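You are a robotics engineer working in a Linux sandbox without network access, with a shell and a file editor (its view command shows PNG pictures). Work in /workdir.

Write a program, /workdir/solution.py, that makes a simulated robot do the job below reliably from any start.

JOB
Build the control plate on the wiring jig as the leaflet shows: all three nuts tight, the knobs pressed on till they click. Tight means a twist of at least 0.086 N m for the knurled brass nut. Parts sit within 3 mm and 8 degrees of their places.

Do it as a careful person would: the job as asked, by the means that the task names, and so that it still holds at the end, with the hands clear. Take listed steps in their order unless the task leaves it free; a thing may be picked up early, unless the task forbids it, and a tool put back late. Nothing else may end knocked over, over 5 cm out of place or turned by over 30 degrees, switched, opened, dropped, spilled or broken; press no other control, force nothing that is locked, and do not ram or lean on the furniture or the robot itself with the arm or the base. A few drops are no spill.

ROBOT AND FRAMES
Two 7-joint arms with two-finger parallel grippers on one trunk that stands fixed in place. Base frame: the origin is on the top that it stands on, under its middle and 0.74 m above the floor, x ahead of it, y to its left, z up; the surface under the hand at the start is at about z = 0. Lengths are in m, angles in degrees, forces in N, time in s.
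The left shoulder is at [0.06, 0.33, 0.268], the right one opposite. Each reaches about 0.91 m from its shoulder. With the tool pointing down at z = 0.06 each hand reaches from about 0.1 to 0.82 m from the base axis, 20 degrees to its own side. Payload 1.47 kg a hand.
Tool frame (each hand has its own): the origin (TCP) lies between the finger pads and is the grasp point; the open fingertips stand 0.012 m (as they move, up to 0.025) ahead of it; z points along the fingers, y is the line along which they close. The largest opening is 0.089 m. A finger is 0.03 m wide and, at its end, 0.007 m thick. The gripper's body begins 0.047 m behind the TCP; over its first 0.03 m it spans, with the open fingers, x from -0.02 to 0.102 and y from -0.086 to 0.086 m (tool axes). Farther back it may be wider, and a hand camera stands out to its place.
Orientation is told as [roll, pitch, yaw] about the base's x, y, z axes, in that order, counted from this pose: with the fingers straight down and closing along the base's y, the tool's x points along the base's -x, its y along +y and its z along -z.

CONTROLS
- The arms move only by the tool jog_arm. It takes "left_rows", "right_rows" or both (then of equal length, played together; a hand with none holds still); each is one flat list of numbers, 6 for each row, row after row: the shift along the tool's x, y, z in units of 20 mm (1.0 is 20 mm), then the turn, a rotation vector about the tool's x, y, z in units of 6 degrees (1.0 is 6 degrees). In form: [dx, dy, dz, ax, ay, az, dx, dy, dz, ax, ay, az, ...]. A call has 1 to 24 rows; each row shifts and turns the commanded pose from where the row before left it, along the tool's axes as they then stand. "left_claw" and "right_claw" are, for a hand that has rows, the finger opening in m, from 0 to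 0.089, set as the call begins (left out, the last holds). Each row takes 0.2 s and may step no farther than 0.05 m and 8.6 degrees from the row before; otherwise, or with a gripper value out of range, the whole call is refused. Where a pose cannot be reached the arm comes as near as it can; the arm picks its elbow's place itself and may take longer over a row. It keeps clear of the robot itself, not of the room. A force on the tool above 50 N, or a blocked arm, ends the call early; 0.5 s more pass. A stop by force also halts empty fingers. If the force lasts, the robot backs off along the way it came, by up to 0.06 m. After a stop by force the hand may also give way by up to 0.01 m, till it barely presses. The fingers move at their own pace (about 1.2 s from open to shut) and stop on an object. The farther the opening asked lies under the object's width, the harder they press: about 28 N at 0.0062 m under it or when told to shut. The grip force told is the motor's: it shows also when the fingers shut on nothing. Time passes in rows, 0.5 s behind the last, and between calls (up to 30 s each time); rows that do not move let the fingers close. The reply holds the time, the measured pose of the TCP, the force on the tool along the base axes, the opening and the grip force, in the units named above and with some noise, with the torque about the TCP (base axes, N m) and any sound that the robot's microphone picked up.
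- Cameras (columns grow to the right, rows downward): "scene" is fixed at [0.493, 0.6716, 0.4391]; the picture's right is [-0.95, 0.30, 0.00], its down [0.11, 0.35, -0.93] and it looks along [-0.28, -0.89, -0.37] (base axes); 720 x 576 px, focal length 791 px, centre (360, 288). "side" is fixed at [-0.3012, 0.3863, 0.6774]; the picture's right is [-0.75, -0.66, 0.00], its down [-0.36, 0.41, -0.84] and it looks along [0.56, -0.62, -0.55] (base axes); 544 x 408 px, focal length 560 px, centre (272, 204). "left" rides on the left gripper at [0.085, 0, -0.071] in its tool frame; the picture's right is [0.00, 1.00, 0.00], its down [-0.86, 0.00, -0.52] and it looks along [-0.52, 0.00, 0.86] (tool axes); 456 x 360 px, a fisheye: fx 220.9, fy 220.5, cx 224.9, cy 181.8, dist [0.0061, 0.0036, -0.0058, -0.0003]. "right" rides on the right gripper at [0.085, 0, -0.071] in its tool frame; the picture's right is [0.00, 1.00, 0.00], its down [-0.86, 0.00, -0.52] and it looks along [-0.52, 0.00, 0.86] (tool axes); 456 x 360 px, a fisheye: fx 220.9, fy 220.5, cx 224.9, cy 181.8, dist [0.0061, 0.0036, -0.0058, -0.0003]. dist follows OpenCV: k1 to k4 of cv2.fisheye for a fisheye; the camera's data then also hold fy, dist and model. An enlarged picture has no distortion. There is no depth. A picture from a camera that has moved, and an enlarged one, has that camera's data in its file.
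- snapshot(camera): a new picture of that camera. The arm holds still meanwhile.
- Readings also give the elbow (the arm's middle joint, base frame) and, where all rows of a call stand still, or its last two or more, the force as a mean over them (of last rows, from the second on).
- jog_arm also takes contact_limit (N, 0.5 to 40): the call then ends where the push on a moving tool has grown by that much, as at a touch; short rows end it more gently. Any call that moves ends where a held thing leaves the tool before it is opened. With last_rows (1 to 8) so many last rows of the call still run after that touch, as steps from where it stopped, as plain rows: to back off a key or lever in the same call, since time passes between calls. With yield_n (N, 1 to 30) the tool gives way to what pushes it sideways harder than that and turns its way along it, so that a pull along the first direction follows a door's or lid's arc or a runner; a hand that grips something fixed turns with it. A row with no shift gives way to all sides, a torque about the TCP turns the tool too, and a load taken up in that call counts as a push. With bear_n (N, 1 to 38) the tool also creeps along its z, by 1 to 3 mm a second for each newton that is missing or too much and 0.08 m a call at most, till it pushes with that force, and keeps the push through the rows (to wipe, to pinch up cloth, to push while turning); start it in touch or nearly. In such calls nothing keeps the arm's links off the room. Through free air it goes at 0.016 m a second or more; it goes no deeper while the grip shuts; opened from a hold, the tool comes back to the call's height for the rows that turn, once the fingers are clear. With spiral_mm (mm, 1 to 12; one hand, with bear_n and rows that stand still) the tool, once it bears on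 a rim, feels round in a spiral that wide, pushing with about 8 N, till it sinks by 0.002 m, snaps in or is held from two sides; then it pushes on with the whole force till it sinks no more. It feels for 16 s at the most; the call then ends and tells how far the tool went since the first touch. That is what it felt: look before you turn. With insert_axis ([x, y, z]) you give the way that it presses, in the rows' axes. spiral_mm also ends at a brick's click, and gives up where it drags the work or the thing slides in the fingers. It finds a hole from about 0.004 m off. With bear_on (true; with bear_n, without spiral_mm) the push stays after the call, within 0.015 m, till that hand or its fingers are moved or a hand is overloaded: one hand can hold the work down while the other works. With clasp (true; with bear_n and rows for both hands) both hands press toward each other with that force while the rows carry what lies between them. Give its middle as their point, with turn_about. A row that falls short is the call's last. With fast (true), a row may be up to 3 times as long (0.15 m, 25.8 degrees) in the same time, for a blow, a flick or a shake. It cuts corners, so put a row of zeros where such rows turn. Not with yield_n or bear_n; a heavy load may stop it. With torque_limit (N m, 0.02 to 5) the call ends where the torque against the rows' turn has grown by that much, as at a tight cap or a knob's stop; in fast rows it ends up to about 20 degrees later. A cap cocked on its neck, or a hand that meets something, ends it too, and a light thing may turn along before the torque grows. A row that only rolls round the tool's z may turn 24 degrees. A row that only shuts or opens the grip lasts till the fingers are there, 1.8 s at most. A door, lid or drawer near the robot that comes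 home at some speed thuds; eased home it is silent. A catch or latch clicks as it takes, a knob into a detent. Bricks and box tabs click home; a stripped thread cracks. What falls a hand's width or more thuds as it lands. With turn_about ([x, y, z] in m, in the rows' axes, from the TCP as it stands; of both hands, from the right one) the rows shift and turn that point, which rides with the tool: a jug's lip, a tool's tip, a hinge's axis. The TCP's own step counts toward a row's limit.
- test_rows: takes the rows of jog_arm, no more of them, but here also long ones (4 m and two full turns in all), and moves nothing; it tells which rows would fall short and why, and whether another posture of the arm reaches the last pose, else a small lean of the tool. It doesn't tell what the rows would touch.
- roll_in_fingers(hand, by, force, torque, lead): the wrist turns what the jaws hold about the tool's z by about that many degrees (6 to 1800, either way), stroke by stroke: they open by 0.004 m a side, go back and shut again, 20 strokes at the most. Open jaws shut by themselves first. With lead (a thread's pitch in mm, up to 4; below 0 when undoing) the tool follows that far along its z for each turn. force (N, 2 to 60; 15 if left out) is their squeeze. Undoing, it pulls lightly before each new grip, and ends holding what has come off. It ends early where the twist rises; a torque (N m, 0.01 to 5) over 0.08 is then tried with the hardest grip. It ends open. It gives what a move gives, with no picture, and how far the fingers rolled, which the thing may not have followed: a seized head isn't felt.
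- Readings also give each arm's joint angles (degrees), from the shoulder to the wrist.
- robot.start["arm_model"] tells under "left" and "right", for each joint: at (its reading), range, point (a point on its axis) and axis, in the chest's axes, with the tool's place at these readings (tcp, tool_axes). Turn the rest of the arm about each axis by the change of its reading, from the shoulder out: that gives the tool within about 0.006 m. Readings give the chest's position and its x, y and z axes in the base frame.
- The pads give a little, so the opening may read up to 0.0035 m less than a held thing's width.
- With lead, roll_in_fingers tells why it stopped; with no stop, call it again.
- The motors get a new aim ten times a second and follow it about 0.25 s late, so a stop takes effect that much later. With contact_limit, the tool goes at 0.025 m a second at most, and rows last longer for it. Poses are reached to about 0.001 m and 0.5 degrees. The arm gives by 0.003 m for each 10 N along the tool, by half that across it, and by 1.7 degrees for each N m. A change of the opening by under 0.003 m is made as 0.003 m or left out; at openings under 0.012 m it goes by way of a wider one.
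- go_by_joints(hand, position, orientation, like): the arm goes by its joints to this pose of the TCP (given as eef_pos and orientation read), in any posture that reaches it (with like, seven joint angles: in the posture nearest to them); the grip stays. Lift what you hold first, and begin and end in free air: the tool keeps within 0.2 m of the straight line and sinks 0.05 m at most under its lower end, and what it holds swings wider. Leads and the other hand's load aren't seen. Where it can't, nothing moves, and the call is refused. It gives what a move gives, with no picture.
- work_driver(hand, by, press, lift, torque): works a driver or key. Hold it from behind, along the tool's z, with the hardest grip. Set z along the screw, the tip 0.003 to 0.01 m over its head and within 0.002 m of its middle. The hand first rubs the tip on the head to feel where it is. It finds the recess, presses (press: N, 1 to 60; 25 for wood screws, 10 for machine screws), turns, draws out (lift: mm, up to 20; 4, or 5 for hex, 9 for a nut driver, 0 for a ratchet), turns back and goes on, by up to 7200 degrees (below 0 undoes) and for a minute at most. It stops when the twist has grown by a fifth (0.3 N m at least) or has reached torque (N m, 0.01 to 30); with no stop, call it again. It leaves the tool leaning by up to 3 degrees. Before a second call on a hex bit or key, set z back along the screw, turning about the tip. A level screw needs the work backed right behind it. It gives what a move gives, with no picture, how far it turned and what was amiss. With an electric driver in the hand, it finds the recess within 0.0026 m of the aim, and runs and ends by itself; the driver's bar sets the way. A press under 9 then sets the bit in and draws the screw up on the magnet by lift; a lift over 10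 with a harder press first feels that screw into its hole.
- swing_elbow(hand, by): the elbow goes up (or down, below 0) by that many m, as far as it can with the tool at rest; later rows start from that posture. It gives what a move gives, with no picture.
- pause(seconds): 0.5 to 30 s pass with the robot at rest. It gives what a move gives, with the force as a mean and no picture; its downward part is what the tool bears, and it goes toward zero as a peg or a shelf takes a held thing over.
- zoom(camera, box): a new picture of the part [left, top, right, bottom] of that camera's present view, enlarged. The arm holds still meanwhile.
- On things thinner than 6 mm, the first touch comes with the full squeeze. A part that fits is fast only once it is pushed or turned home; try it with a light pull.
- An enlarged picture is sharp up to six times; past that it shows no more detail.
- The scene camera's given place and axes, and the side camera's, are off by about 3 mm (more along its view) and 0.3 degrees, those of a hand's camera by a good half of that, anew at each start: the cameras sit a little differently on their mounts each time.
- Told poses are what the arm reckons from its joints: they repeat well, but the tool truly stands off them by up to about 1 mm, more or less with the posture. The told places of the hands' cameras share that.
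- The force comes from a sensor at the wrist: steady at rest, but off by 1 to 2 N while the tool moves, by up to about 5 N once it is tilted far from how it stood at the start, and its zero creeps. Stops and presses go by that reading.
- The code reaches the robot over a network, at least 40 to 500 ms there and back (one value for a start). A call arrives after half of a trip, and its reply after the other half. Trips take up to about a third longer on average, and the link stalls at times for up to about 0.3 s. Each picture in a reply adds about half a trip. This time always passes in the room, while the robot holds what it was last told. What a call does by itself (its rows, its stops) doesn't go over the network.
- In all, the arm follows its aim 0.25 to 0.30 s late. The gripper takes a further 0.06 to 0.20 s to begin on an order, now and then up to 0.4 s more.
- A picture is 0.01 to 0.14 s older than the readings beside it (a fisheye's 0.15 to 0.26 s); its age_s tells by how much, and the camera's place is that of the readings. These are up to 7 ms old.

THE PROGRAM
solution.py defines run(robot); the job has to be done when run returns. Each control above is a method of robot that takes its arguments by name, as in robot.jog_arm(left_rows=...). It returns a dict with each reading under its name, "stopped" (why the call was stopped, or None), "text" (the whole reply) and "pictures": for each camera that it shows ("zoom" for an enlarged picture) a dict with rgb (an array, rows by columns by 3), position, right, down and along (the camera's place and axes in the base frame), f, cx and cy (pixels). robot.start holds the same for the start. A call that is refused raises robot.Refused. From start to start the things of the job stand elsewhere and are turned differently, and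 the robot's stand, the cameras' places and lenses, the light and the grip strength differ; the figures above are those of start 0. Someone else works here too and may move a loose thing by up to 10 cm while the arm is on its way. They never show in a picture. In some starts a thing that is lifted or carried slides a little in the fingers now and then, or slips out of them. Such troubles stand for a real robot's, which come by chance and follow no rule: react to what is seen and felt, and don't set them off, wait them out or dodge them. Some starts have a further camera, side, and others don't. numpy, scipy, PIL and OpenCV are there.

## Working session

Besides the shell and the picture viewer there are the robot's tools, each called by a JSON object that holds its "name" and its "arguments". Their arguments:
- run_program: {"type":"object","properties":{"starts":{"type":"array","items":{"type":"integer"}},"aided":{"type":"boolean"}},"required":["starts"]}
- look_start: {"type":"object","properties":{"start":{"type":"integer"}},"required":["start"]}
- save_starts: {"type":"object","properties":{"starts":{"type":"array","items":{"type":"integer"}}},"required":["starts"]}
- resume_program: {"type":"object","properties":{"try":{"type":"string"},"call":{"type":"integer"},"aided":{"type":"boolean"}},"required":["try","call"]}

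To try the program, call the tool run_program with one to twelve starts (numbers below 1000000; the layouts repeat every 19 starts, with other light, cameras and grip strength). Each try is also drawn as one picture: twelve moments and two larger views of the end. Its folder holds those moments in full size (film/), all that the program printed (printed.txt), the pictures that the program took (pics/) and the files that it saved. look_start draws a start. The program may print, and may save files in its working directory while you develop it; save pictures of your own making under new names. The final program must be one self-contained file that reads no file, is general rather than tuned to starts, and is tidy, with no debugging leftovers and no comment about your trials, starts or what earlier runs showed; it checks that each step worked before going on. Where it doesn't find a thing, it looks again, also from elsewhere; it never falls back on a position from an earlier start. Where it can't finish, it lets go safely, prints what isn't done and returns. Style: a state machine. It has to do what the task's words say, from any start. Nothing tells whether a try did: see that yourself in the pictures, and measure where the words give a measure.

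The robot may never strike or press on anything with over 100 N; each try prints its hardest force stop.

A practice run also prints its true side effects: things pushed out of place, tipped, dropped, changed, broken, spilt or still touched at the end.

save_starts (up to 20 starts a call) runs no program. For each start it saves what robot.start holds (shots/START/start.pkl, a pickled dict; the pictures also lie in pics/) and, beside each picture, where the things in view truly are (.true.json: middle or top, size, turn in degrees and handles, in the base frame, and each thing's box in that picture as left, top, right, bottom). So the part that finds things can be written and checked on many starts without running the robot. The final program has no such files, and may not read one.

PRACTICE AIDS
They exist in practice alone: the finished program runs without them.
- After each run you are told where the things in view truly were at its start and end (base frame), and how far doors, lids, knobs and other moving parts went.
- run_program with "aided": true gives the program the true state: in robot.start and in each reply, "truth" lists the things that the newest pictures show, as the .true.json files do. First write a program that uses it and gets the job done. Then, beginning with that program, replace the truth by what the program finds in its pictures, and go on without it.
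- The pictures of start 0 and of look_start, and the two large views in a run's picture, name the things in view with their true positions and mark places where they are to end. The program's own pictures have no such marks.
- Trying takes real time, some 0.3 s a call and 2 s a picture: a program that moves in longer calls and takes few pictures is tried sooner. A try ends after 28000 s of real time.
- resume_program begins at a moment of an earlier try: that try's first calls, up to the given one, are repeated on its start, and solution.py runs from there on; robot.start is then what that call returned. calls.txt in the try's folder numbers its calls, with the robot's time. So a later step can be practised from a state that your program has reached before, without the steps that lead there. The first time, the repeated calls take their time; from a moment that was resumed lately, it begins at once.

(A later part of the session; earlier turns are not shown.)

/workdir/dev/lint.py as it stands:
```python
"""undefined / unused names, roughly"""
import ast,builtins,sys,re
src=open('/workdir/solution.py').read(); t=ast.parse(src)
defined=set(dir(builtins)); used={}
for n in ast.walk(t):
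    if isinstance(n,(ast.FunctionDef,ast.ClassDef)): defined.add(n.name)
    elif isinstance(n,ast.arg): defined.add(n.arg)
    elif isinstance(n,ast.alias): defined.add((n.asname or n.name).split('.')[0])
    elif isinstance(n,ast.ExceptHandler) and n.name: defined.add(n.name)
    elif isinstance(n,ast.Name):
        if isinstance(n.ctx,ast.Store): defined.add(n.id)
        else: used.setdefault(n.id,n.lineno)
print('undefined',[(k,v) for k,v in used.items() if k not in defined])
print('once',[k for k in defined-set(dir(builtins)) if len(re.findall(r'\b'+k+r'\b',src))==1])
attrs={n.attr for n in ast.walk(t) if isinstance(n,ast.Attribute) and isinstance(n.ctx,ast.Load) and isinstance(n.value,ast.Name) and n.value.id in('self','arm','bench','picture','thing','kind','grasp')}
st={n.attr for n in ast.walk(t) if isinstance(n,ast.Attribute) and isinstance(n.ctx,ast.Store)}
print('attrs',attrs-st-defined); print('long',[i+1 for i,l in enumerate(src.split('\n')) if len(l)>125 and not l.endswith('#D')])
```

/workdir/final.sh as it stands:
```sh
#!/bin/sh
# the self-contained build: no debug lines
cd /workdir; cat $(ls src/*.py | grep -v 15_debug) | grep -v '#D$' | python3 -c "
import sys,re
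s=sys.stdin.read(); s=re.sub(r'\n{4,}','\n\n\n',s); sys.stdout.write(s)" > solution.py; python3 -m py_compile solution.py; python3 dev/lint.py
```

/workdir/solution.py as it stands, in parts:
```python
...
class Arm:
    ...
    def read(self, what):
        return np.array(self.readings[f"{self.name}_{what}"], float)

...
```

{"name": "run_program", "arguments": {"starts": [129,130,131,132,133,134,135,136,137,138,139,140]}}

```text
start 129: the program ran to its end; ended at 1890 s after 1330 calls; force stops 0; side effects: none; picture: runs/075_start129/film.png
truly, at the start (base frame, m): control pot middle [0.316, 0.084, 0.017], turned -82.0 degrees; control pot middle [0.092, 0.018, 0.017], turned 70.0 degrees; control pot middle [0.33, 0.175, 0.017], turned 27.0 degrees; control plate middle [0.381, -0.039, 0.015], turned -82.0 degrees; knurled brass nut middle [0.217, -0.306, 0.024], turned 94.0 degrees; black dome knob middle [0.378, -0.039, 0.026], turned 160.0 degrees; knurled brass nut middle [0.267, -0.303, 0.024], turned 94.0 degrees; black dome knob middle [0.124, -0.217, 0.009], turned 147.0 degrees; knurled brass nut middle [0.317, -0.3, 0.024], turned 94.0 degrees; black dome knob middle [0.407, -0.269, 0.009], turned -127.0 degrees; control plate leaflet middle [0.541, -0.038, 0.133], turned -89.0 degrees; knob board middle [0.269, -0.331, 0.013], turned -86.0 degrees; plate rest middle [0.381, -0.039, 0.007], turned -82.0 degrees; pole piece middle [0.344, 0.246, 0.021], turned -90.0 degrees; pole piece middle [0.312, 0.246, 0.021], turned -90.0 degrees; pole piece middle [0.28, 0.246, 0.021], turned -90.0 degrees
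truly, at the end (base frame, m): control pot middle [0.251, -0.12, 0.03], turned -93.0 degrees; control pot middle [0.251, -0.165, 0.03], turned -93.0 degrees; control pot middle [0.25, -0.075, 0.03], turned -93.0 degrees; control plate middle [0.255, -0.12, 0.028], turned -89.0 degrees; knurled brass nut middle [0.256, -0.165, 0.032], turned 76.0 degrees; black dome knob middle [0.255, -0.075, 0.046], turned 175.0 degrees; knurled brass nut middle [0.256, -0.12, 0.032], turned 87.0 degrees; black dome knob middle [0.256, -0.165, 0.046], turned 72.0 degrees; knurled brass nut middle [0.255, -0.075, 0.032], turned -44.0 degrees; black dome knob middle [0.256, -0.12, 0.046], turned -126.0 degrees; plate rest middle [0.382, -0.039, 0.007], turned -82.0 degrees; control plate leaflet middle [0.541, -0.038, 0.133], turned -89.0 degrees; pole piece middle [0.28, 0.246, 0.021], turned -90.0 degrees; pole piece middle [0.312, 0.246, 0.021], turned -90.0 degrees; pole piece middle [0.248, 0.246, 0.021], turned -90.0 degrees; pole piece middle [0.344, 0.246, 0.021], turned -90.0 degrees
Trouble in fit_pot: test drop
Trouble in fit_pot: test drop
Trouble in fit_plate: test drop
Trouble in fit_nut: test drop
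The control plate is built.

start 130: the program ran to its end; ended at 2328 s after 1641 calls; force stops 0; side effects: none; picture: runs/075_start130/film.png
truly, at the start (base frame, m): control pot middle [0.247, -0.045, 0.017], turned 133.0 degrees; control pot middle [0.25, 0.14, 0.017], turned -149.0 degrees; control pot middle [0.468, 0.052, 0.017], turned 97.0 degrees; control plate middle [0.397, -0.038, 0.015], turned -94.0 degrees; knurled brass nut middle [0.336, -0.25, 0.024], turned 62.0 degrees; black dome knob middle [0.33, -0.184, 0.009], turned -59.0 degrees; knurled brass nut middle [0.38, -0.273, 0.024], turned 62.0 degrees; black dome knob middle [0.35, -0.405, 0.009], turned -28.0 degrees; knurled brass nut middle [0.424, -0.296, 0.024], turned 62.0 degrees; black dome knob middle [0.274, -0.181, 0.009], turned 86.0 degrees; control plate leaflet middle [0.619, -0.07, 0.133], turned -90.0 degrees; plate rest middle [0.397, -0.037, 0.007], turned -94.0 degrees; knob board middle [0.367, -0.298, 0.013], turned -118.0 degrees; pole piece middle [0.394, 0.296, 0.021], turned -90.0 degrees; pole piece middle [0.362, 0.296, 0.021], turned -90.0 degrees
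truly, at the end (base frame, m): control pot middle [0.299, -0.025, 0.03], turned -93.0 degrees; control pot middle [0.298, -0.115, 0.03], turned -93.0 degrees; control pot middle [0.298, -0.07, 0.03], turned -93.0 degrees; control plate middle [0.304, -0.07, 0.028], turned -90.0 degrees; knurled brass nut middle [0.303, -0.07, 0.032], turned 97.0 degrees; black dome knob middle [0.303, -0.07, 0.046], turned -58.0 degrees; knurled brass nut middle [0.304, -0.025, 0.032], turned -90.0 degrees; black dome knob middle [0.303, -0.116, 0.046], turned -28.0 degrees; knurled brass nut middle [0.303, -0.116, 0.032], turned 84.0 degrees; black dome knob middle [0.304, -0.025, 0.046], turned -145.0 degrees; plate rest middle [0.396, -0.037, 0.007], turned -94.0 degrees; control plate leaflet middle [0.619, -0.07, 0.133], turned -90.0 degrees; pole piece middle [0.298, 0.296, 0.021], turned -90.0 degrees; pole piece middle [0.266, 0.296, 0.021], turned -90.0 degrees; pole piece middle [0.33, 0.296, 0.021], turned -90.0 degrees; pole piece middle [0.362, 0.296, 0.021], turned -90.0 degrees
Trouble in fit_pot: test drop
Trouble in approach: the pot is not at [252. -81.  12.]
Trouble in fit_pot: test drop
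Trouble in fit_nut: test drop
Trouble in fit_nut: test drop
Trouble in fit_knob: test drop
Trouble in fit_knob: the left arm was stopped: stopped in row 11 (left hand): the held thing left the tool; the commanded pose is now the measured one
The control plate is built.

start 131: the program ran to its end; ended at 1271 s after 909 calls; force stops 0; side effects: none; picture: runs/075_start131/film.png
truly, at the start (base frame, m): control pot middle [0.213, -0.063, 0.017], turned -68.0 degrees; control pot middle [0.403, 0.226, 0.017], turned 134.0 degrees; control pot middle [0.226, -0.114, 0.017], turned -1.0 degrees; control plate middle [0.429, -0.049, 0.015], turned -88.0 degrees; knurled brass nut middle [0.367, -0.208, 0.024], turned 83.0 degrees; black dome knob middle [0.437, -0.269, 0.023], turned -95.0 degrees; knurled brass nut middle [0.416, -0.214, 0.024], turned 83.0 degrees; black dome knob middle [0.496, -0.064, 0.009], turned -135.0 degrees; knurled brass nut middle [0.466, -0.22, 0.024], turned 83.0 degrees; black dome knob middle [0.164, -0.119, 0.009], turned 29.0 degrees; control plate leaflet middle [0.619, -0.07, 0.133], turned -90.0 degrees; plate rest middle [0.429, -0.049, 0.007], turned -88.0 degrees; knob board middle [0.413, -0.242, 0.013], turned -97.0 degrees; pole piece middle [0.394, 0.296, 0.021], turned -90.0 degrees; pole piece middle [0.362, 0.296, 0.021], turned -90.0 degrees; pole piece middle [0.33, 0.296, 0.021], turned -90.0 degrees
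truly, at the end (base frame, m): control pot middle [0.3, -0.025, 0.03], turned -92.0 degrees; control pot middle [0.3, -0.115, 0.03], turned -91.0 degrees; control pot middle [0.299, -0.07, 0.03], turned -92.0 degrees; control plate middle [0.305, -0.07, 0.028], turned -89.0 degrees; knurled brass nut middle [0.304, -0.07, 0.032], turned 81.0 degrees; black dome knob middle [0.305, -0.115, 0.046], turned -58.0 degrees; knurled brass nut middle [0.305, -0.025, 0.032], turned -38.0 degrees; black dome knob middle [0.305, -0.025, 0.046], turned -74.0 degrees; knurled brass nut middle [0.305, -0.115, 0.032], turned -52.0 degrees; black dome knob middle [0.304, -0.07, 0.046], turned 45.0 degrees; plate rest middle [0.428, -0.049, 0.007], turned -88.0 degrees; knob board middle [0.413, -0.242, 0.013], turned -97.0 degrees; control plate leaflet middle [0.619, -0.07, 0.133], turned -90.0 degrees; pole piece middle [0.298, 0.296, 0.021], turned -90.0 degrees; pole piece middle [0.266, 0.296, 0.021], turned -90.0 degrees; pole piece middle [0.33, 0.296, 0.021], turned -90.0 degrees
Trouble in fit_pot: test drop
Trouble in fit_nut: test drop
Trouble in fit_knob: test drop
The control plate is built.

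start 132: the program ran to its end; ended at 1344 s after 914 calls; force stops 0; side effects: none; picture: runs/075_start132/film.png
truly, at the start (base frame, m): control pot middle [0.318, 0.058, 0.017], turned -112.0 degrees; control pot middle [0.267, 0.19, 0.017], turned -52.0 degrees; control pot middle [0.445, 0.164, 0.017], turned 84.0 degrees; control plate middle [0.385, -0.06, 0.015], turned -86.0 degrees; knurled brass nut middle [0.168, -0.239, 0.024], turned 93.0 degrees; black dome knob middle [0.288, -0.308, 0.023], turned 55.0 degrees; knurled brass nut middle [0.218, -0.236, 0.024], turned 93.0 degrees; black dome knob middle [0.432, -0.23, 0.009], turned -106.0 degrees; knurled brass nut middle [0.268, -0.234, 0.024], turned 93.0 degrees; black dome knob middle [0.498, 0.002, 0.009], turned 111.0 degrees; plate rest middle [0.385, -0.06, 0.007], turned -86.0 degrees; control plate leaflet middle [0.619, -0.07, 0.133], turned -90.0 degrees; pole piece middle [0.394, 0.296, 0.021], turned -90.0 degrees; pole piece middle [0.362, 0.296, 0.021], turned -90.0 degrees; pole piece middle [0.33, 0.296, 0.021], turned -90.0 degrees; knob board middle [0.22, -0.264, 0.013], turned -87.0 degrees
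truly, at the end (base frame, m): control pot middle [0.3, -0.07, 0.03], turned -92.0 degrees; control pot middle [0.299, -0.025, 0.03], turned -93.0 degrees; control pot middle [0.299, -0.115, 0.03], turned -93.0 degrees; control plate middle [0.305, -0.07, 0.028], turned -89.0 degrees; knurled brass nut middle [0.304, -0.115, 0.032], turned -23.0 degrees; black dome knob middle [0.304, -0.115, 0.046], turned 69.0 degrees; knurled brass nut middle [0.304, -0.025, 0.032], turned -26.0 degrees; black dome knob middle [0.305, -0.07, 0.046], turned -112.0 degrees; knurled brass nut middle [0.305, -0.07, 0.032], turned 95.0 degrees; black dome knob middle [0.304, -0.025, 0.046], turned 174.0 degrees; plate rest middle [0.385, -0.06, 0.007], turned -86.0 degrees; knob board middle [0.22, -0.264, 0.013], turned -87.0 degrees; control plate leaflet middle [0.619, -0.07, 0.133], turned -90.0 degrees; pole piece middle [0.298, 0.296, 0.021], turned -90.0 degrees; pole piece middle [0.266, 0.296, 0.021], turned -90.0 degrees; pole piece middle [0.33, 0.296, 0.021], turned -90.0 degrees
Trouble in fit_pot: test drop
Trouble in fit_knob: test drop
Trouble in fit_knob: test drop
The control plate is built.

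start 133: the program ran to its end; ended at 2565 s after 1831 calls; force stops 0; side effects: none; picture: runs/075_start133/film.png
truly, at the start (base frame, m): control pot middle [0.162, -0.144, 0.017], turned 150.0 degrees; control pot middle [0.438, 0.035, 0.017], turned 178.0 degrees; control pot middle [0.362, 0.151, 0.017], turned 81.0 degrees; control plate middle [0.387, -0.115, 0.015], turned -85.0 degrees; knurled brass nut middle [0.18, -0.25, 0.024], turned 91.0 degrees; black dome knob middle [0.416, -0.124, 0.009], turned -134.0 degrees; knurled brass nut middle [0.229, -0.249, 0.024], turned 91.0 degrees; black dome knob middle [0.46, -0.348, 0.009], turned -23.0 degrees; knurled brass nut middle [0.279, -0.249, 0.024], turned 91.0 degrees; black dome knob middle [0.18, -0.089, 0.009], turned 29.0 degrees; control plate leaflet middle [0.603, -0.174, 0.133], turned -88.0 degrees; plate rest middle [0.387, -0.115, 0.007], turned -85.0 degrees; knob board middle [0.23, -0.277, 0.013], turned -89.0 degrees; pole piece middle [0.394, 0.296, 0.021], turned -90.0 degrees; pole piece middle [0.362, 0.296, 0.021], turned -90.0 degrees; pole piece middle [0.33, 0.296, 0.021], turned -90.0 degrees
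truly, at the end (base frame, m): control pot middle [0.3, -0.025, 0.03], turned -93.0 degrees; control pot middle [0.3, -0.07, 0.03], turned -93.0 degrees; control pot middle [0.3, -0.115, 0.03], turned -92.0 degrees; control plate middle [0.305, -0.07, 0.028], turned -90.0 degrees; knurled brass nut middle [0.305, -0.116, 0.032], turned 128.0 degrees; black dome knob middle [0.305, -0.025, 0.046], turned 136.0 degrees; knurled brass nut middle [0.305, -0.025, 0.032], turned 87.0 degrees; black dome knob middle [0.305, -0.116, 0.046], turned 83.0 degrees; knurled brass nut middle [0.305, -0.07, 0.032], turned 84.0 degrees; black dome knob middle [0.305, -0.07, 0.046], turned 50.0 degrees; plate rest middle [0.387, -0.115, 0.007], turned -85.0 degrees; pole piece middle [0.298, 0.296, 0.021], turned -90.0 degrees; pole piece middle [0.266, 0.296, 0.021], turned -90.0 degrees; pole piece middle [0.33, 0.296, 0.021], turned -90.0 degrees; knob board middle [0.23, -0.277, 0.013], turned -89.0 degrees; pole piece middle [0.362, 0.296, 0.021], turned -90.0 degrees
Trouble in fit_pot: test drop
Trouble in fit_pot: test drop
Trouble in fit_nut: test drop
Trouble in fit_nut: test drop
Trouble in fit_nut: test drop
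Trouble in approach: the left arm was stopped: it fell short
Trouble in fit_knob: test drop
The control plate is built.

start 134: the program ran to its end; ended at 1761 s after 1287 calls; force stops 0; side effects: none; picture: runs/075_start134/film.png
truly, at the start (base frame, m): control pot middle [0.378, 0.194, 0.017], turned 52.0 degrees; control pot middle [0.274, 0.169, 0.017], turned 87.0 degrees; control pot middle [0.104, 0.114, 0.017], turned -168.0 degrees; control plate middle [0.4, -0.093, 0.015], turned -82.0 degrees; knurled brass nut middle [0.178, -0.247, 0.024], turned 87.0 degrees; black dome knob middle [0.227, -0.285, 0.023], turned -147.0 degrees; knurled brass nut middle [0.228, -0.25, 0.024], turned 87.0 degrees; black dome knob middle [0.428, 0.036, 0.009], turned 29.0 degrees; knurled brass nut middle [0.278, -0.252, 0.024], turned 87.0 degrees; black dome knob middle [0.246, -0.135, 0.009], turned 102.0 degrees; control plate leaflet middle [0.61, -0.045, 0.133], turned -94.0 degrees; plate rest middle [0.4, -0.093, 0.007], turned -82.0 degrees; pole piece middle [0.394, 0.296, 0.021], turned -90.0 degrees; pole piece middle [0.362, 0.296, 0.021], turned -90.0 degrees; pole piece middle [0.33, 0.296, 0.021], turned -90.0 degrees; pole piece middle [0.298, 0.296, 0.021], turned -90.0 degrees
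truly, at the end (base frame, m): control pot middle [0.3, -0.115, 0.03], turned -94.0 degrees; control pot middle [0.301, -0.07, 0.03], turned -93.0 degrees; control pot middle [0.3, -0.025, 0.03], turned -93.0 degrees; control plate middle [0.305, -0.07, 0.028], turned -89.0 degrees; knurled brass nut middle [0.305, -0.116, 0.032], turned -25.0 degrees; black dome knob middle [0.305, -0.116, 0.046], turned -166.0 degrees; knurled brass nut middle [0.305, -0.025, 0.032], turned 122.0 degrees; black dome knob middle [0.306, -0.07, 0.046], turned 36.0 degrees; knurled brass nut middle [0.306, -0.07, 0.032], turned 80.0 degrees; black dome knob middle [0.305, -0.025, 0.046], turned -106.0 degrees; plate rest middle [0.4, -0.093, 0.007], turned -82.0 degrees; control plate leaflet middle [0.61, -0.045, 0.133], turned -94.0 degrees; pole piece middle [0.298, 0.296, 0.021], turned -90.0 degrees; pole piece middle [0.266, 0.296, 0.021], turned -90.0 degrees; pole piece middle [0.33, 0.296, 0.021], turned -90.0 degrees; knob board middle [0.226, -0.278, 0.013], turned -93.0 degrees
Trouble in fit_pot: test drop
Trouble in fit_pot: the left arm was stopped: stopped in row 11 (left hand): the held thing left the tool; the commanded pose is now the measured one
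Trouble in fit_pot: test drop
Trouble in fit_nut: test drop
Trouble in fit_knob: test drop
Trouble in fit_knob: the left arm was stopped: stopped in row 11 (left hand): the held thing left the tool; the commanded pose is now the measured one
Trouble in set_down: the left arm was stopped: stopped in row 24 (left hand): the held thing left the tool; the commanded pose is now the measured one
The control plate is built.

start 135: the program ran to its end; ended at 1706 s after 1252 calls; force stops 0; side effects: none; picture: runs/075_start135/film.png
truly, at the start (base frame, m): control pot middle [0.189, 0.064, 0.017], turned 96.0 degrees; control pot middle [0.28, 0.113, 0.017], turned -38.0 degrees; control pot middle [0.351, 0.098, 0.017], turned 17.0 degrees; control plate middle [0.401, -0.08, 0.015], turned -97.0 degrees; knurled brass nut middle [0.21, -0.218, 0.024], turned 62.0 degrees; black dome knob middle [0.415, -0.391, 0.009], turned 142.0 degrees; knurled brass nut middle [0.254, -0.242, 0.024], turned 62.0 degrees; black dome knob middle [0.168, -0.081, 0.009], turned -66.0 degrees; knurled brass nut middle [0.297, -0.266, 0.024], turned 62.0 degrees; black dome knob middle [0.422, 0.011, 0.009], turned 149.0 degrees; control plate leaflet middle [0.583, -0.059, 0.133], turned -91.0 degrees; plate rest middle [0.401, -0.08, 0.007], turned -97.0 degrees; knob board middle [0.24, -0.267, 0.013], turned -118.0 degrees; pole piece middle [0.394, 0.296, 0.021], turned -90.0 degrees; pole piece middle [0.362, 0.296, 0.021], turned -90.0 degrees; pole piece middle [0.33, 0.296, 0.021], turned -90.0 degrees
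truly, at the end (base frame, m): control pot middle [0.299, -0.025, 0.03], turned -92.0 degrees; control pot middle [0.298, -0.115, 0.03], turned -92.0 degrees; control pot middle [0.299, -0.07, 0.03], turned -93.0 degrees; control plate middle [0.304, -0.071, 0.028], turned -90.0 degrees; knurled brass nut middle [0.303, -0.115, 0.032], turned -24.0 degrees; black dome knob middle [0.303, -0.115, 0.046], turned -144.0 degrees; knurled brass nut middle [0.304, -0.071, 0.032], turned 125.0 degrees; black dome knob middle [0.304, -0.071, 0.046], turned -51.0 degrees; knurled brass nut middle [0.304, -0.025, 0.032], turned 37.0 degrees; black dome knob middle [0.304, -0.025, 0.046], turned -107.0 degrees; plate rest middle [0.401, -0.08, 0.007], turned -97.0 degrees; control plate leaflet middle [0.583, -0.059, 0.133], turned -91.0 degrees; knob board middle [0.24, -0.267, 0.013], turned -118.0 degrees; pole piece middle [0.298, 0.296, 0.021], turned -90.0 degrees; pole piece middle [0.266, 0.296, 0.021], turned -90.0 degrees; pole piece middle [0.33, 0.296, 0.021], turned -90.0 degrees
Trouble in fit_pot: test drop
Trouble in fit_pot: test drop
Trouble in fit_pot: test drop
Trouble in fit_nut: test drop
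Trouble in fit_nut: test drop
Trouble in fit_knob: test drop
The control plate is built.

start 136: the program ran to its end; ended at 3318 s after 2225 calls; force stops 0; side effects: none; picture: runs/075_start136/film.png
truly, at the start (base frame, m): control pot middle [0.285, 0.051, 0.017], turned 150.0 degrees; control pot middle [0.294, 0.17, 0.017], turned 45.0 degrees; control pot middle [0.386, 0.171, 0.017], turned -154.0 degrees; control plate middle [0.41, -0.025, 0.015], turned -67.0 degrees; knurled brass nut middle [0.296, -0.284, 0.024], turned 92.0 degrees; black dome knob middle [0.183, -0.271, 0.009], turned 71.0 degrees; knurled brass nut middle [0.346, -0.283, 0.024], turned 92.0 degrees; black dome knob middle [0.376, 0.064, 0.009], turned 150.0 degrees; knurled brass nut middle [0.396, -0.282, 0.024], turned 92.0 degrees; black dome knob middle [0.37, -0.042, 0.009], turned -160.0 degrees; knob board middle [0.347, -0.311, 0.013], turned -88.0 degrees; control plate leaflet middle [0.596, -0.051, 0.133], turned -95.0 degrees; plate rest middle [0.41, -0.024, 0.007], turned -67.0 degrees; pole piece middle [0.394, 0.296, 0.021], turned -90.0 degrees; pole piece middle [0.362, 0.296, 0.021], turned -90.0 degrees; pole piece middle [0.33, 0.296, 0.021], turned -90.0 degrees
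truly, at the end (base frame, m): control pot middle [0.299, -0.025, 0.03], turned -90.0 degrees; control pot middle [0.299, -0.07, 0.03], turned -92.0 degrees; control pot middle [0.301, -0.115, 0.03], turned -91.0 degrees; control plate middle [0.305, -0.071, 0.028], turned -90.0 degrees; knurled brass nut middle [0.304, -0.071, 0.032], turned 108.0 degrees; black dome knob middle [0.306, -0.115, 0.046], turned 176.0 degrees; knurled brass nut middle [0.306, -0.115, 0.032], turned 176.0 degrees; black dome knob middle [0.304, -0.025, 0.046], turned 130.0 degrees; knurled brass nut middle [0.304, -0.025, 0.032], turned 161.0 degrees; black dome knob middle [0.304, -0.071, 0.046], turned 110.0 degrees; plate rest middle [0.41, -0.024, 0.007], turned -67.0 degrees; control plate leaflet middle [0.596, -0.051, 0.133], turned -95.0 degrees; pole piece middle [0.298, 0.296, 0.021], turned -90.0 degrees; pole piece middle [0.266, 0.296, 0.021], turned -90.0 degrees; pole piece middle [0.33, 0.296, 0.021], turned -90.0 degrees; pole piece middle [0.362, 0.296, 0.021], turned -90.0 degrees
Trouble in approach: the pot is not at [291. 174.   7.]
Trouble in fit_pot: test drop
Trouble in fit_pot: test drop
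Trouble in fit_pot: the fingers do not hold the pot: they are 0.0 mm apart
Trouble in set_down: the left arm was stopped: stopped in row 5 (left hand): the held thing left the tool; the commanded pose is now the measured one
Trouble in set_down: the left arm was stopped: stopped in row 14 (left hand): the held thing left the tool; the commanded pose is now the measured one
Trouble in fit_pot: test drop
Trouble in fit_plate: the left arm was stopped: stopped in row 5 (left hand): the held thing left the tool; the commanded pose is now the measured one
Trouble in take: the fingers met something 4 mm above the grasp
Trouble in fit_nut: test drop
Trouble in fit_nut: test drop
Trouble in fit_nut: the left arm was stopped: stopped in row 11 (left hand): the held thing left the tool; the commanded pose is now the measured one
Trouble in set_down: the left arm was stopped: stopped in row 24 (left hand): the held thing left the tool; the commanded pose is now the measured one
Trouble in fit_knob: test drop
The control plate is built.

start 137: the program ran to its end; ended at 2443 s after 1735 calls; force stops 0; side effects: none; picture: runs/075_start137/film.png
truly, at the start (base frame, m): control pot middle [0.268, 0.165, 0.017], turned -82.0 degrees; control pot middle [0.172, -0.018, 0.017], turned 83.0 degrees; control pot middle [0.248, -0.062, 0.017], turned 180.0 degrees; control plate middle [0.416, -0.038, 0.015], turned -104.0 degrees; knurled brass nut middle [0.281, -0.227, 0.024], turned 60.0 degrees; black dome knob middle [0.348, -0.315, 0.023], turned -63.0 degrees; knurled brass nut middle [0.324, -0.253, 0.024], turned 60.0 degrees; black dome knob middle [0.392, 0.097, 0.009], turned -61.0 degrees; knurled brass nut middle [0.368, -0.278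, 0.024], turned 60.0 degrees; black dome knob middle [0.465, -0.33, 0.009], turned -113.0 degrees; control plate leaflet middle [0.584, -0.088, 0.133], turned -89.0 degrees; plate rest middle [0.416, -0.038, 0.007], turned -104.0 degrees; knob board middle [0.31, -0.277, 0.013], turned -120.0 degrees; pole piece middle [0.394, 0.296, 0.021], turned -90.0 degrees; pole piece middle [0.362, 0.296, 0.021], turned -90.0 degrees
truly, at the end (base frame, m): control pot middle [0.301, -0.115, 0.03], turned -92.0 degrees; control pot middle [0.301, -0.025, 0.03], turned -93.0 degrees; control pot middle [0.3, -0.07, 0.03], turned -92.0 degrees; control plate middle [0.306, -0.071, 0.028], turned -90.0 degrees; knurled brass nut middle [0.305, -0.071, 0.032], turned 150.0 degrees; black dome knob middle [0.305, -0.071, 0.046], turned 72.0 degrees; knurled brass nut middle [0.306, -0.116, 0.032], turned -80.0 degrees; black dome knob middle [0.306, -0.026, 0.046], turned 180.0 degrees; knurled brass nut middle [0.306, -0.026, 0.032], turned 138.0 degrees; black dome knob middle [0.306, -0.116, 0.046], turned -100.0 degrees; plate rest middle [0.415, -0.038, 0.007], turned -104.0 degrees; control plate leaflet middle [0.584, -0.088, 0.133], turned -89.0 degrees; knob board middle [0.31, -0.277, 0.013], turned -120.0 degrees; pole piece middle [0.298, 0.296, 0.021], turned -90.0 degrees; pole piece middle [0.266, 0.296, 0.021], turned -90.0 degrees; pole piece middle [0.33, 0.296, 0.021], turned -90.0 degrees
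Trouble in fit_pot: test drop
Trouble in take: the fingers do not hold the pot: they are 0.0 mm apart
Trouble in fit_pot: test drop
Trouble in fit_nut: test drop
Trouble in fit_nut: test drop
Trouble in fit_nut: test drop
Trouble in approach: the nut is not at [ 324. -252.   24.]
Trouble in fit_knob: test drop
Trouble in fit_knob: test drop
The control plate is built.

start 138: the program ran to its end; ended at 2078 s after 1519 calls; force stops 0; side effects: none; picture: runs/075_start138/film.png
truly, at the start (base frame, m): control pot middle [0.154, -0.137, 0.017], turned 107.0 degrees; control pot middle [0.106, -0.025, 0.017], turned -54.0 degrees; control pot middle [0.224, -0.08, 0.017], turned 34.0 degrees; control plate middle [0.389, -0.02, 0.015], turned -92.0 degrees; knurled brass nut middle [0.318, -0.284, 0.024], turned 93.0 degrees; black dome knob middle [0.264, -0.354, 0.009], turned -102.0 degrees; knurled brass nut middle [0.368, -0.282, 0.024], turned 93.0 degrees; black dome knob middle [0.218, -0.009, 0.009], turned -177.0 degrees; knurled brass nut middle [0.418, -0.28, 0.024], turned 93.0 degrees; black dome knob middle [0.218, -0.325, 0.009], turned -79.0 degrees; plate rest middle [0.389, -0.02, 0.007], turned -92.0 degrees; control plate leaflet middle [0.614, -0.168, 0.133], turned -86.0 degrees; knob board middle [0.369, -0.31, 0.013], turned -87.0 degrees; pole piece middle [0.394, 0.296, 0.021], turned -90.0 degrees; pole piece middle [0.362, 0.296, 0.021], turned -90.0 degrees; pole piece middle [0.33, 0.296, 0.021], turned -90.0 degrees
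truly, at the end (base frame, m): control pot middle [0.299, -0.07, 0.03], turned -92.0 degrees; control pot middle [0.298, -0.115, 0.03], turned -93.0 degrees; control pot middle [0.3, -0.025, 0.03], turned -92.0 degrees; control plate middle [0.305, -0.071, 0.028], turned -91.0 degrees; knurled brass nut middle [0.304, -0.07, 0.032], turned 106.0 degrees; black dome knob middle [0.305, -0.025, 0.046], turned -97.0 degrees; knurled brass nut middle [0.305, -0.025, 0.032], turned 109.0 degrees; black dome knob middle [0.304, -0.07, 0.046], turned -178.0 degrees; knurled brass nut middle [0.303, -0.115, 0.032], turned -60.0 degrees; black dome knob middle [0.303, -0.115, 0.046], turned 19.0 degrees; plate rest middle [0.421, -0.015, 0.007], turned -89.0 degrees; pole piece middle [0.298, 0.296, 0.021], turned -90.0 degrees; pole piece middle [0.266, 0.296, 0.021], turned -90.0 degrees; pole piece middle [0.33, 0.296, 0.021], turned -90.0 degrees; pole piece middle [0.362, 0.296, 0.021], turned -90.0 degrees; pole piece middle [0.394, 0.296, 0.021], turned -90.0 degrees
Trouble in fit_pot: test drop
Trouble in fit_pot: test drop
Trouble in fit_plate: test drop
Trouble in fit_nut: test drop
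Trouble in fit_nut: test drop
Trouble in fit_knob: test drop
Trouble in fit_knob: test drop
The control plate is built.

start 139: the program ran to its end; ended at 2623 s after 1435 calls; force stops 0; side effects: none; picture: runs/075_start139/film.png
truly, at the start (base frame, m): control pot middle [0.285, 0.074, 0.017], turned 142.0 degrees; control pot middle [0.364, -0.004, 0.017], turned 34.0 degrees; control pot middle [0.305, 0.18, 0.017], turned -45.0 degrees; control plate middle [0.441, -0.017, 0.015], turned -94.0 degrees; knurled brass nut middle [0.302, -0.305, 0.024], turned 115.0 degrees; black dome knob middle [0.476, -0.144, 0.009], turned -98.0 degrees; knurled brass nut middle [0.347, -0.284, 0.024], turned 115.0 degrees; black dome knob middle [0.199, -0.231, 0.009], turned 141.0 degrees; knurled brass nut middle [0.392, -0.263, 0.024], turned 115.0 degrees; black dome knob middle [0.372, -0.083, 0.009], turned -41.0 degrees; knob board middle [0.359, -0.309, 0.013], turned -65.0 degrees; plate rest middle [0.441, -0.017, 0.007], turned -94.0 degrees; control plate leaflet middle [0.606, -0.095, 0.133], turned -89.0 degrees; pole piece middle [0.394, 0.296, 0.021], turned -90.0 degrees; pole piece middle [0.362, 0.296, 0.021], turned -90.0 degrees; pole piece middle [0.33, 0.296, 0.021], turned -90.0 degrees
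truly, at the end (base frame, m): control pot middle [0.301, -0.07, 0.03], turned -92.0 degrees; control pot middle [0.301, -0.025, 0.03], turned -92.0 degrees; control pot middle [0.301, -0.115, 0.03], turned -93.0 degrees; control plate middle [0.306, -0.07, 0.028], turned -90.0 degrees; knurled brass nut middle [0.306, -0.025, 0.032], turned 71.0 degrees; black dome knob middle [0.306, -0.071, 0.046], turned -54.0 degrees; knurled brass nut middle [0.306, -0.071, 0.032], turned 173.0 degrees; black dome knob middle [0.306, -0.116, 0.046], turned -43.0 degrees; knurled brass nut middle [0.306, -0.116, 0.032], turned 60.0 degrees; black dome knob middle [0.306, -0.025, 0.046], turned -31.0 degrees; plate rest middle [0.442, -0.017, 0.007], turned -93.0 degrees; control plate leaflet middle [0.606, -0.095, 0.133], turned -89.0 degrees; pole piece middle [0.298, 0.296, 0.021], turned -90.0 degrees; pole piece middle [0.266, 0.296, 0.021], turned -90.0 degrees; pole piece middle [0.33, 0.296, 0.021], turned -90.0 degrees; pole piece middle [0.362, 0.296, 0.021], turned -90.0 degrees
Trouble in fit_pot: test drop
Trouble in fit_pot: test drop
Trouble in fit_nut: test drop
Trouble in fit_nut: test drop
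Trouble in fit_knob: test drop
Trouble in fit_knob: test drop
Trouble in fit_knob: test drop
The control plate is built.

start 140: the program ran to its end; ended at 2480 s after 1773 calls; force stops 0; side effects: none; picture: runs/075_start140/film.png
truly, at the start (base frame, m): control pot middle [0.314, -0.038, 0.017], turned 76.0 degrees; control pot middle [0.16, 0.061, 0.017], turned 48.0 degrees; control pot middle [0.155, -0.166, 0.017], turned -120.0 degrees; control plate middle [0.34, -0.189, 0.015], turned -96.0 degrees; knurled brass nut middle [0.208, -0.36, 0.024], turned 90.0 degrees; black dome knob middle [0.33, -0.285, 0.009], turned -100.0 degrees; knurled brass nut middle [0.258, -0.359, 0.024], turned 90.0 degrees; black dome knob middle [0.18, -0.236, 0.009], turned -1.0 degrees; knurled brass nut middle [0.308, -0.359, 0.024], turned 90.0 degrees; black dome knob middle [0.426, -0.313, 0.009], turned -71.0 degrees; control plate leaflet middle [0.566, -0.219, 0.133], turned -88.0 degrees; knob board middle [0.258, -0.387, 0.013], turned -90.0 degrees; plate rest middle [0.34, -0.189, 0.007], turned -96.0 degrees; pole piece middle [0.344, 0.196, 0.021], turned -90.0 degrees; pole piece middle [0.312, 0.196, 0.021], turned -90.0 degrees; pole piece middle [0.28, 0.196, 0.021], turned -90.0 degrees
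truly, at the end (base frame, m): control pot middle [0.25, -0.125, 0.03], turned -92.0 degrees; control pot middle [0.25, -0.215, 0.03], turned -93.0 degrees; control pot middle [0.25, -0.17, 0.03], turned -92.0 degrees; control plate middle [0.255, -0.17, 0.028], turned -90.0 degrees; knurled brass nut middle [0.255, -0.125, 0.032], turned -18.0 degrees; black dome knob middle [0.255, -0.17, 0.046], turned 3.0 degrees; knurled brass nut middle [0.255, -0.17, 0.032], turned 86.0 degrees; black dome knob middle [0.255, -0.125, 0.046], turned 30.0 degrees; knurled brass nut middle [0.255, -0.215, 0.032], turned -71.0 degrees; black dome knob middle [0.255, -0.215, 0.046], turned -11.0 degrees; pole piece middle [0.28, 0.196, 0.021], turned -90.0 degrees; pole piece middle [0.312, 0.196, 0.021], turned -90.0 degrees; pole piece middle [0.248, 0.196, 0.021], turned -90.0 degrees; pole piece middle [0.344, 0.196, 0.021], turned -90.0 degrees; pole piece middle [0.216, 0.196, 0.021], turned -90.0 degrees; plate rest middle [0.355, -0.197, 0.007], turned -110.0 degrees
Trouble in fit_plate: test drop
Trouble in fit_nut: test drop
Trouble in fit_nut: test drop
Trouble in fit_nut: test drop
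Trouble in fit_knob: test drop
Trouble in fit_knob: test drop
The control plate is built.
```

```bash
cd /workdir; for s in 138 140; do echo == $s; sed -n "/DROP ('plate'/,/--- fit_nut/p" runs/075_start$s/log.txt | grep "DROP\|TROUBLE\|^grasp\|look plate\|^plate \|^rest \|dragged\|pinned\|pressing\|--- take \|--- drag\|--- set_down\|--- fit_\|at grasp\|width\|held\|set down\|put" | cut -c1-150 | head -40; grep "^rest" runs/075_start$s/log.txt | tr '\n' ';' | cut -c1-600; echo; done; grep -c "test drop" runs/075_start*/printed.txt | tr '\n' ' '
```

```text
== 138
DROP ('plate', 0) at [352.5 -40.9  66. ] row 4/9
TROUBLE in fit_plate: test drop
rest [418.8 -15.2  14.1] 3 s0.88
plate [(array([368.4, -46. ,  14.1]), -4, 0.91)]
grasp left plate [368.4 -46.   27.7] yaw 90 tilt 0.0 open 10.0 cost 5.1 slide [10. -0.  0.]
look plate lean 0 to 0 [369.9 -45.    1.1] moved [ 1.5  1.  -0.1] yaw -5 floor 0 s0.79
grasp left plate [369.9 -45.   27.6] yaw 90 tilt 0.0 open 10.0 cost 4.2 slide [10. -0.  0.]
--- drag t=749 [-6  3 39]
pinned off [1.1 0.5 0.1]
pressing [0.3 0.4 3.8]
dragged [10.7  0.1  0.1] [-1.9 -0.4  5.1]
rest [420.1 -14.2  14.1] 2 s0.89
plate [(array([373.5, -45.6,  14.1]), -5, 0.92)]
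grasp left plate [379.2  18.1  26.1] yaw 85 tilt 0 open 39.0 cost 8.0 slide None
look plate lean 0 to 0 [375.3 -45.8   1.1] moved [ 1.8 -0.2 -0.1] yaw -5 floor 0 s0.82
grasp left plate [379.9   6.   26.1] yaw 85 tilt 0 open 39.0 cost 6.4 slide None
--- take t=847 [-24   8  36]
at grasp off [ 0.2  0.2 -1.7]
width 33.6
--- fit_plate t=861 [-21  12  32]
held [52.1  0.5 25.3] moved [-0.   0.5  0.3] lean 0.7 yaw -0.2 s0.82
grasp left nut [ 318.3 -283.9   47.6] yaw 75 tilt 0 open 25.664828809706236 cost 0.0 slide None
grasp left nut [ 318.2 -284.3   47.6] yaw 75 tilt 0 open 25.664828809706236 cost 0.0 slide None
--- take t=895 [-8  6 63]
at grasp off [ 0.3  0.2 -0.2]
width 16.8
--- fit_nut t=906 [-7  6 59]
rest [380.9 -18.5  14.1] -2 s0.53;rest [308.4 272.4  14.1] -90 s0.55;rest [ 368.2 -308.6   14.1] -3 s0.55;rest [418.8 -15.2  14.1] 3 s0.88;rest [420.1 -14.2  14.1] 2 s0.89;rest [420.4 -14.4  14.1] 2 s0.89;rest [420.5 -14.1  14.1] 1 s0.88;rest [420.1 -14.4  14.1] 1 s0.88;rest [420.3 -14.2  14.1] 1 s0.88;rest [420.2 -14.3  14.1] 2 s0.88;

== 140
DROP ('plate', 0) at [ 311.6 -182.7   72. ] row 3/8
TROUBLE in fit_plate: test drop
rest [ 352.3 -196.1   14.1] -19 s0.79
plate [(array([ 314.1, -178.2,   14.1]), -4, 0.87)]
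grasp left plate [ 314.1 -178.2   41.8] yaw 90 tilt 0.0 open 10.0 cost 1.2 slide [35.3 35.4  0. ]
look plate lean 5 to 69 [ 314.4 -177.9   12.1] moved [ 0.2  0.2 -3.2] yaw -5 floor 0 s0.65
grasp left plate [ 314.4 -177.9   39.9] yaw 99 tilt 0.0 open 10.0 cost 1.2 slide [18.  0.  0.]
--- drag t=398 [-17  12  49]
pinned off [ 0.3 -0.9  1.9]
pressing [ 0.1 -0.1  2.2]
dragged [18.  -1.1  0.6] [-0.2 -0.1 -0.3]
rest [ 352.2 -196.2   14.1] -19 s0.79
plate [(array([ 315.7, -178.5,   14.1]), -4, 0.91)]
grasp left plate [ 315.7 -178.5   41.8] yaw 60 tilt 0.0 open 10.0 cost 1.3 slide [35.3 35.4  0. ]
look plate lean 6 to 64 [ 316.  -178.4    9. ] moved [ 0.3  0.1 -6.2] yaw -4 floor 0 s0.78
grasp left plate [ 316.  -178.4   36.9] yaw 64 tilt 0.0 open 10.0 cost 8.8 slide [10.  0.  0.]
--- drag t=549 [-17  11  48]
pinned off [0.6 0.3 0.2]
pressing [-0.1  1.3  3.5]
dragged [ 9.5 -0.7 -0.1] [-0.9 -0.2  3. ]
rest [ 353.2 -196.6   14.1] -19 s0.76
plate [(array([ 323.4, -179.5,   14.1]), -3, 0.89)]
grasp left plate [ 323.4 -179.5   41.8] yaw 30 tilt 0.0 open 10.0 cost 1.2 slide [35.3 35.4  0. ]
look plate lean 6 to 98 [ 323.2 -179.1    9.5] moved [-0.1  0.4 -5.8] yaw -3 floor 0 s0.72
grasp left plate [ 323.2 -179.1   37.6] yaw 398 tilt 0.0 open 10.0 cost 5.7 slide [3.8 9.2 0. ]
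--- drag t=646 [-12   8  49]
pinned off [-0.  -0.8 -0.1]
pressing [0.2 0.9 3.2]
dragged [ 3.6  7.5 -0.9] [-0.1 -1.2  2.4]
rest [ 354.1 -197.2   14.1] -21 s0.80
plate [(array([ 326.8, -171.3,   14.1]), -2, 0.88)]
grasp left plate [ 329.2 -107.3   37.5] yaw 88 tilt 0 open 39.0 cost 7.6 slide None
look plate lean 5 to 83 [ 327.2 -171.5    8.6] moved [ 0.4 -0.2 -6.7] yaw -2 floor 0 s0.91
grasp left plate [ 329.5 -107.8   26.1] yaw 88 tilt 0 open 38.99895013568186 cost 7.0 slide None
--- take t=770 [-26  14  43]
at grasp off [-0.7  0.5 -2. ]
width 33.6
--- fit_plate t=782 [-24  18  38]
held [64.2  0.1 17.8] moved [-0.1  0.1  0.7] lean 4.9 yaw 0.2 s0.80
--- set_down t=787 [-22  13  46]
rest [506.1 -71.7  14.1] -1 s0.68;rest [ 352.3 -196.1   14.1] -19 s0.79;rest [ 352.2 -196.2   14.1] -19 s0.79;rest [ 353.2 -196.6   14.1] -19 s0.76;rest [ 354.1 -197.2   14.1] -21 s0.80;rest [ 353.3 -197.    14.1] -21 s0.92;rest [ 354.5 -197.5   14.1] -21 s0.91;rest [ 353.4 -197.1   14.1] -21 s0.92;rest [ 354.4 -197.4   14.1] -21 s0.91;rest [ 354.2 -197.1   14.1] -20 s0.90;rest [ 354.7 -197.2   14.1] -21 s0.91;

runs/075_start129/printed.txt:4 runs/075_start130/printed.txt:5 runs/075_start131/printed.txt:3 runs/075_start132/printed.txt:3 runs/075_start133/printed.txt:6 runs/075_start134/printed.txt:4 runs/075_start135/printed.txt:6 runs/075_start136/printed.txt:6 runs/075_start137/printed.txt:7 runs/075_start138/printed.txt:7 runs/075_start139/printed.txt:7 runs/075_start140/printed.txt:6 
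```

```bash
cd /workdir && ./final.sh && wc -l solution.py && python -c "import ast;ast.parse(open('solution.py').read())" && grep -n "open(\|import \|/workdir\|truth\|imwrite\|\.save" solution.py
```

```text
undefined []
once ['fit_plate', 'fit_knob', 'fit_nut', 'fit_pot']
attrs set()
long []
2119 solution.py
7:from dataclasses import dataclass, field, replace
8:from functools import cached_property, lru_cache
9:from itertools import chain, product
11:import cv2
12:import numpy as np
13:from scipy.ndimage import binary_fill_holes, minimum_filter1d
14:from scipy.spatial.transform import Rotation
```

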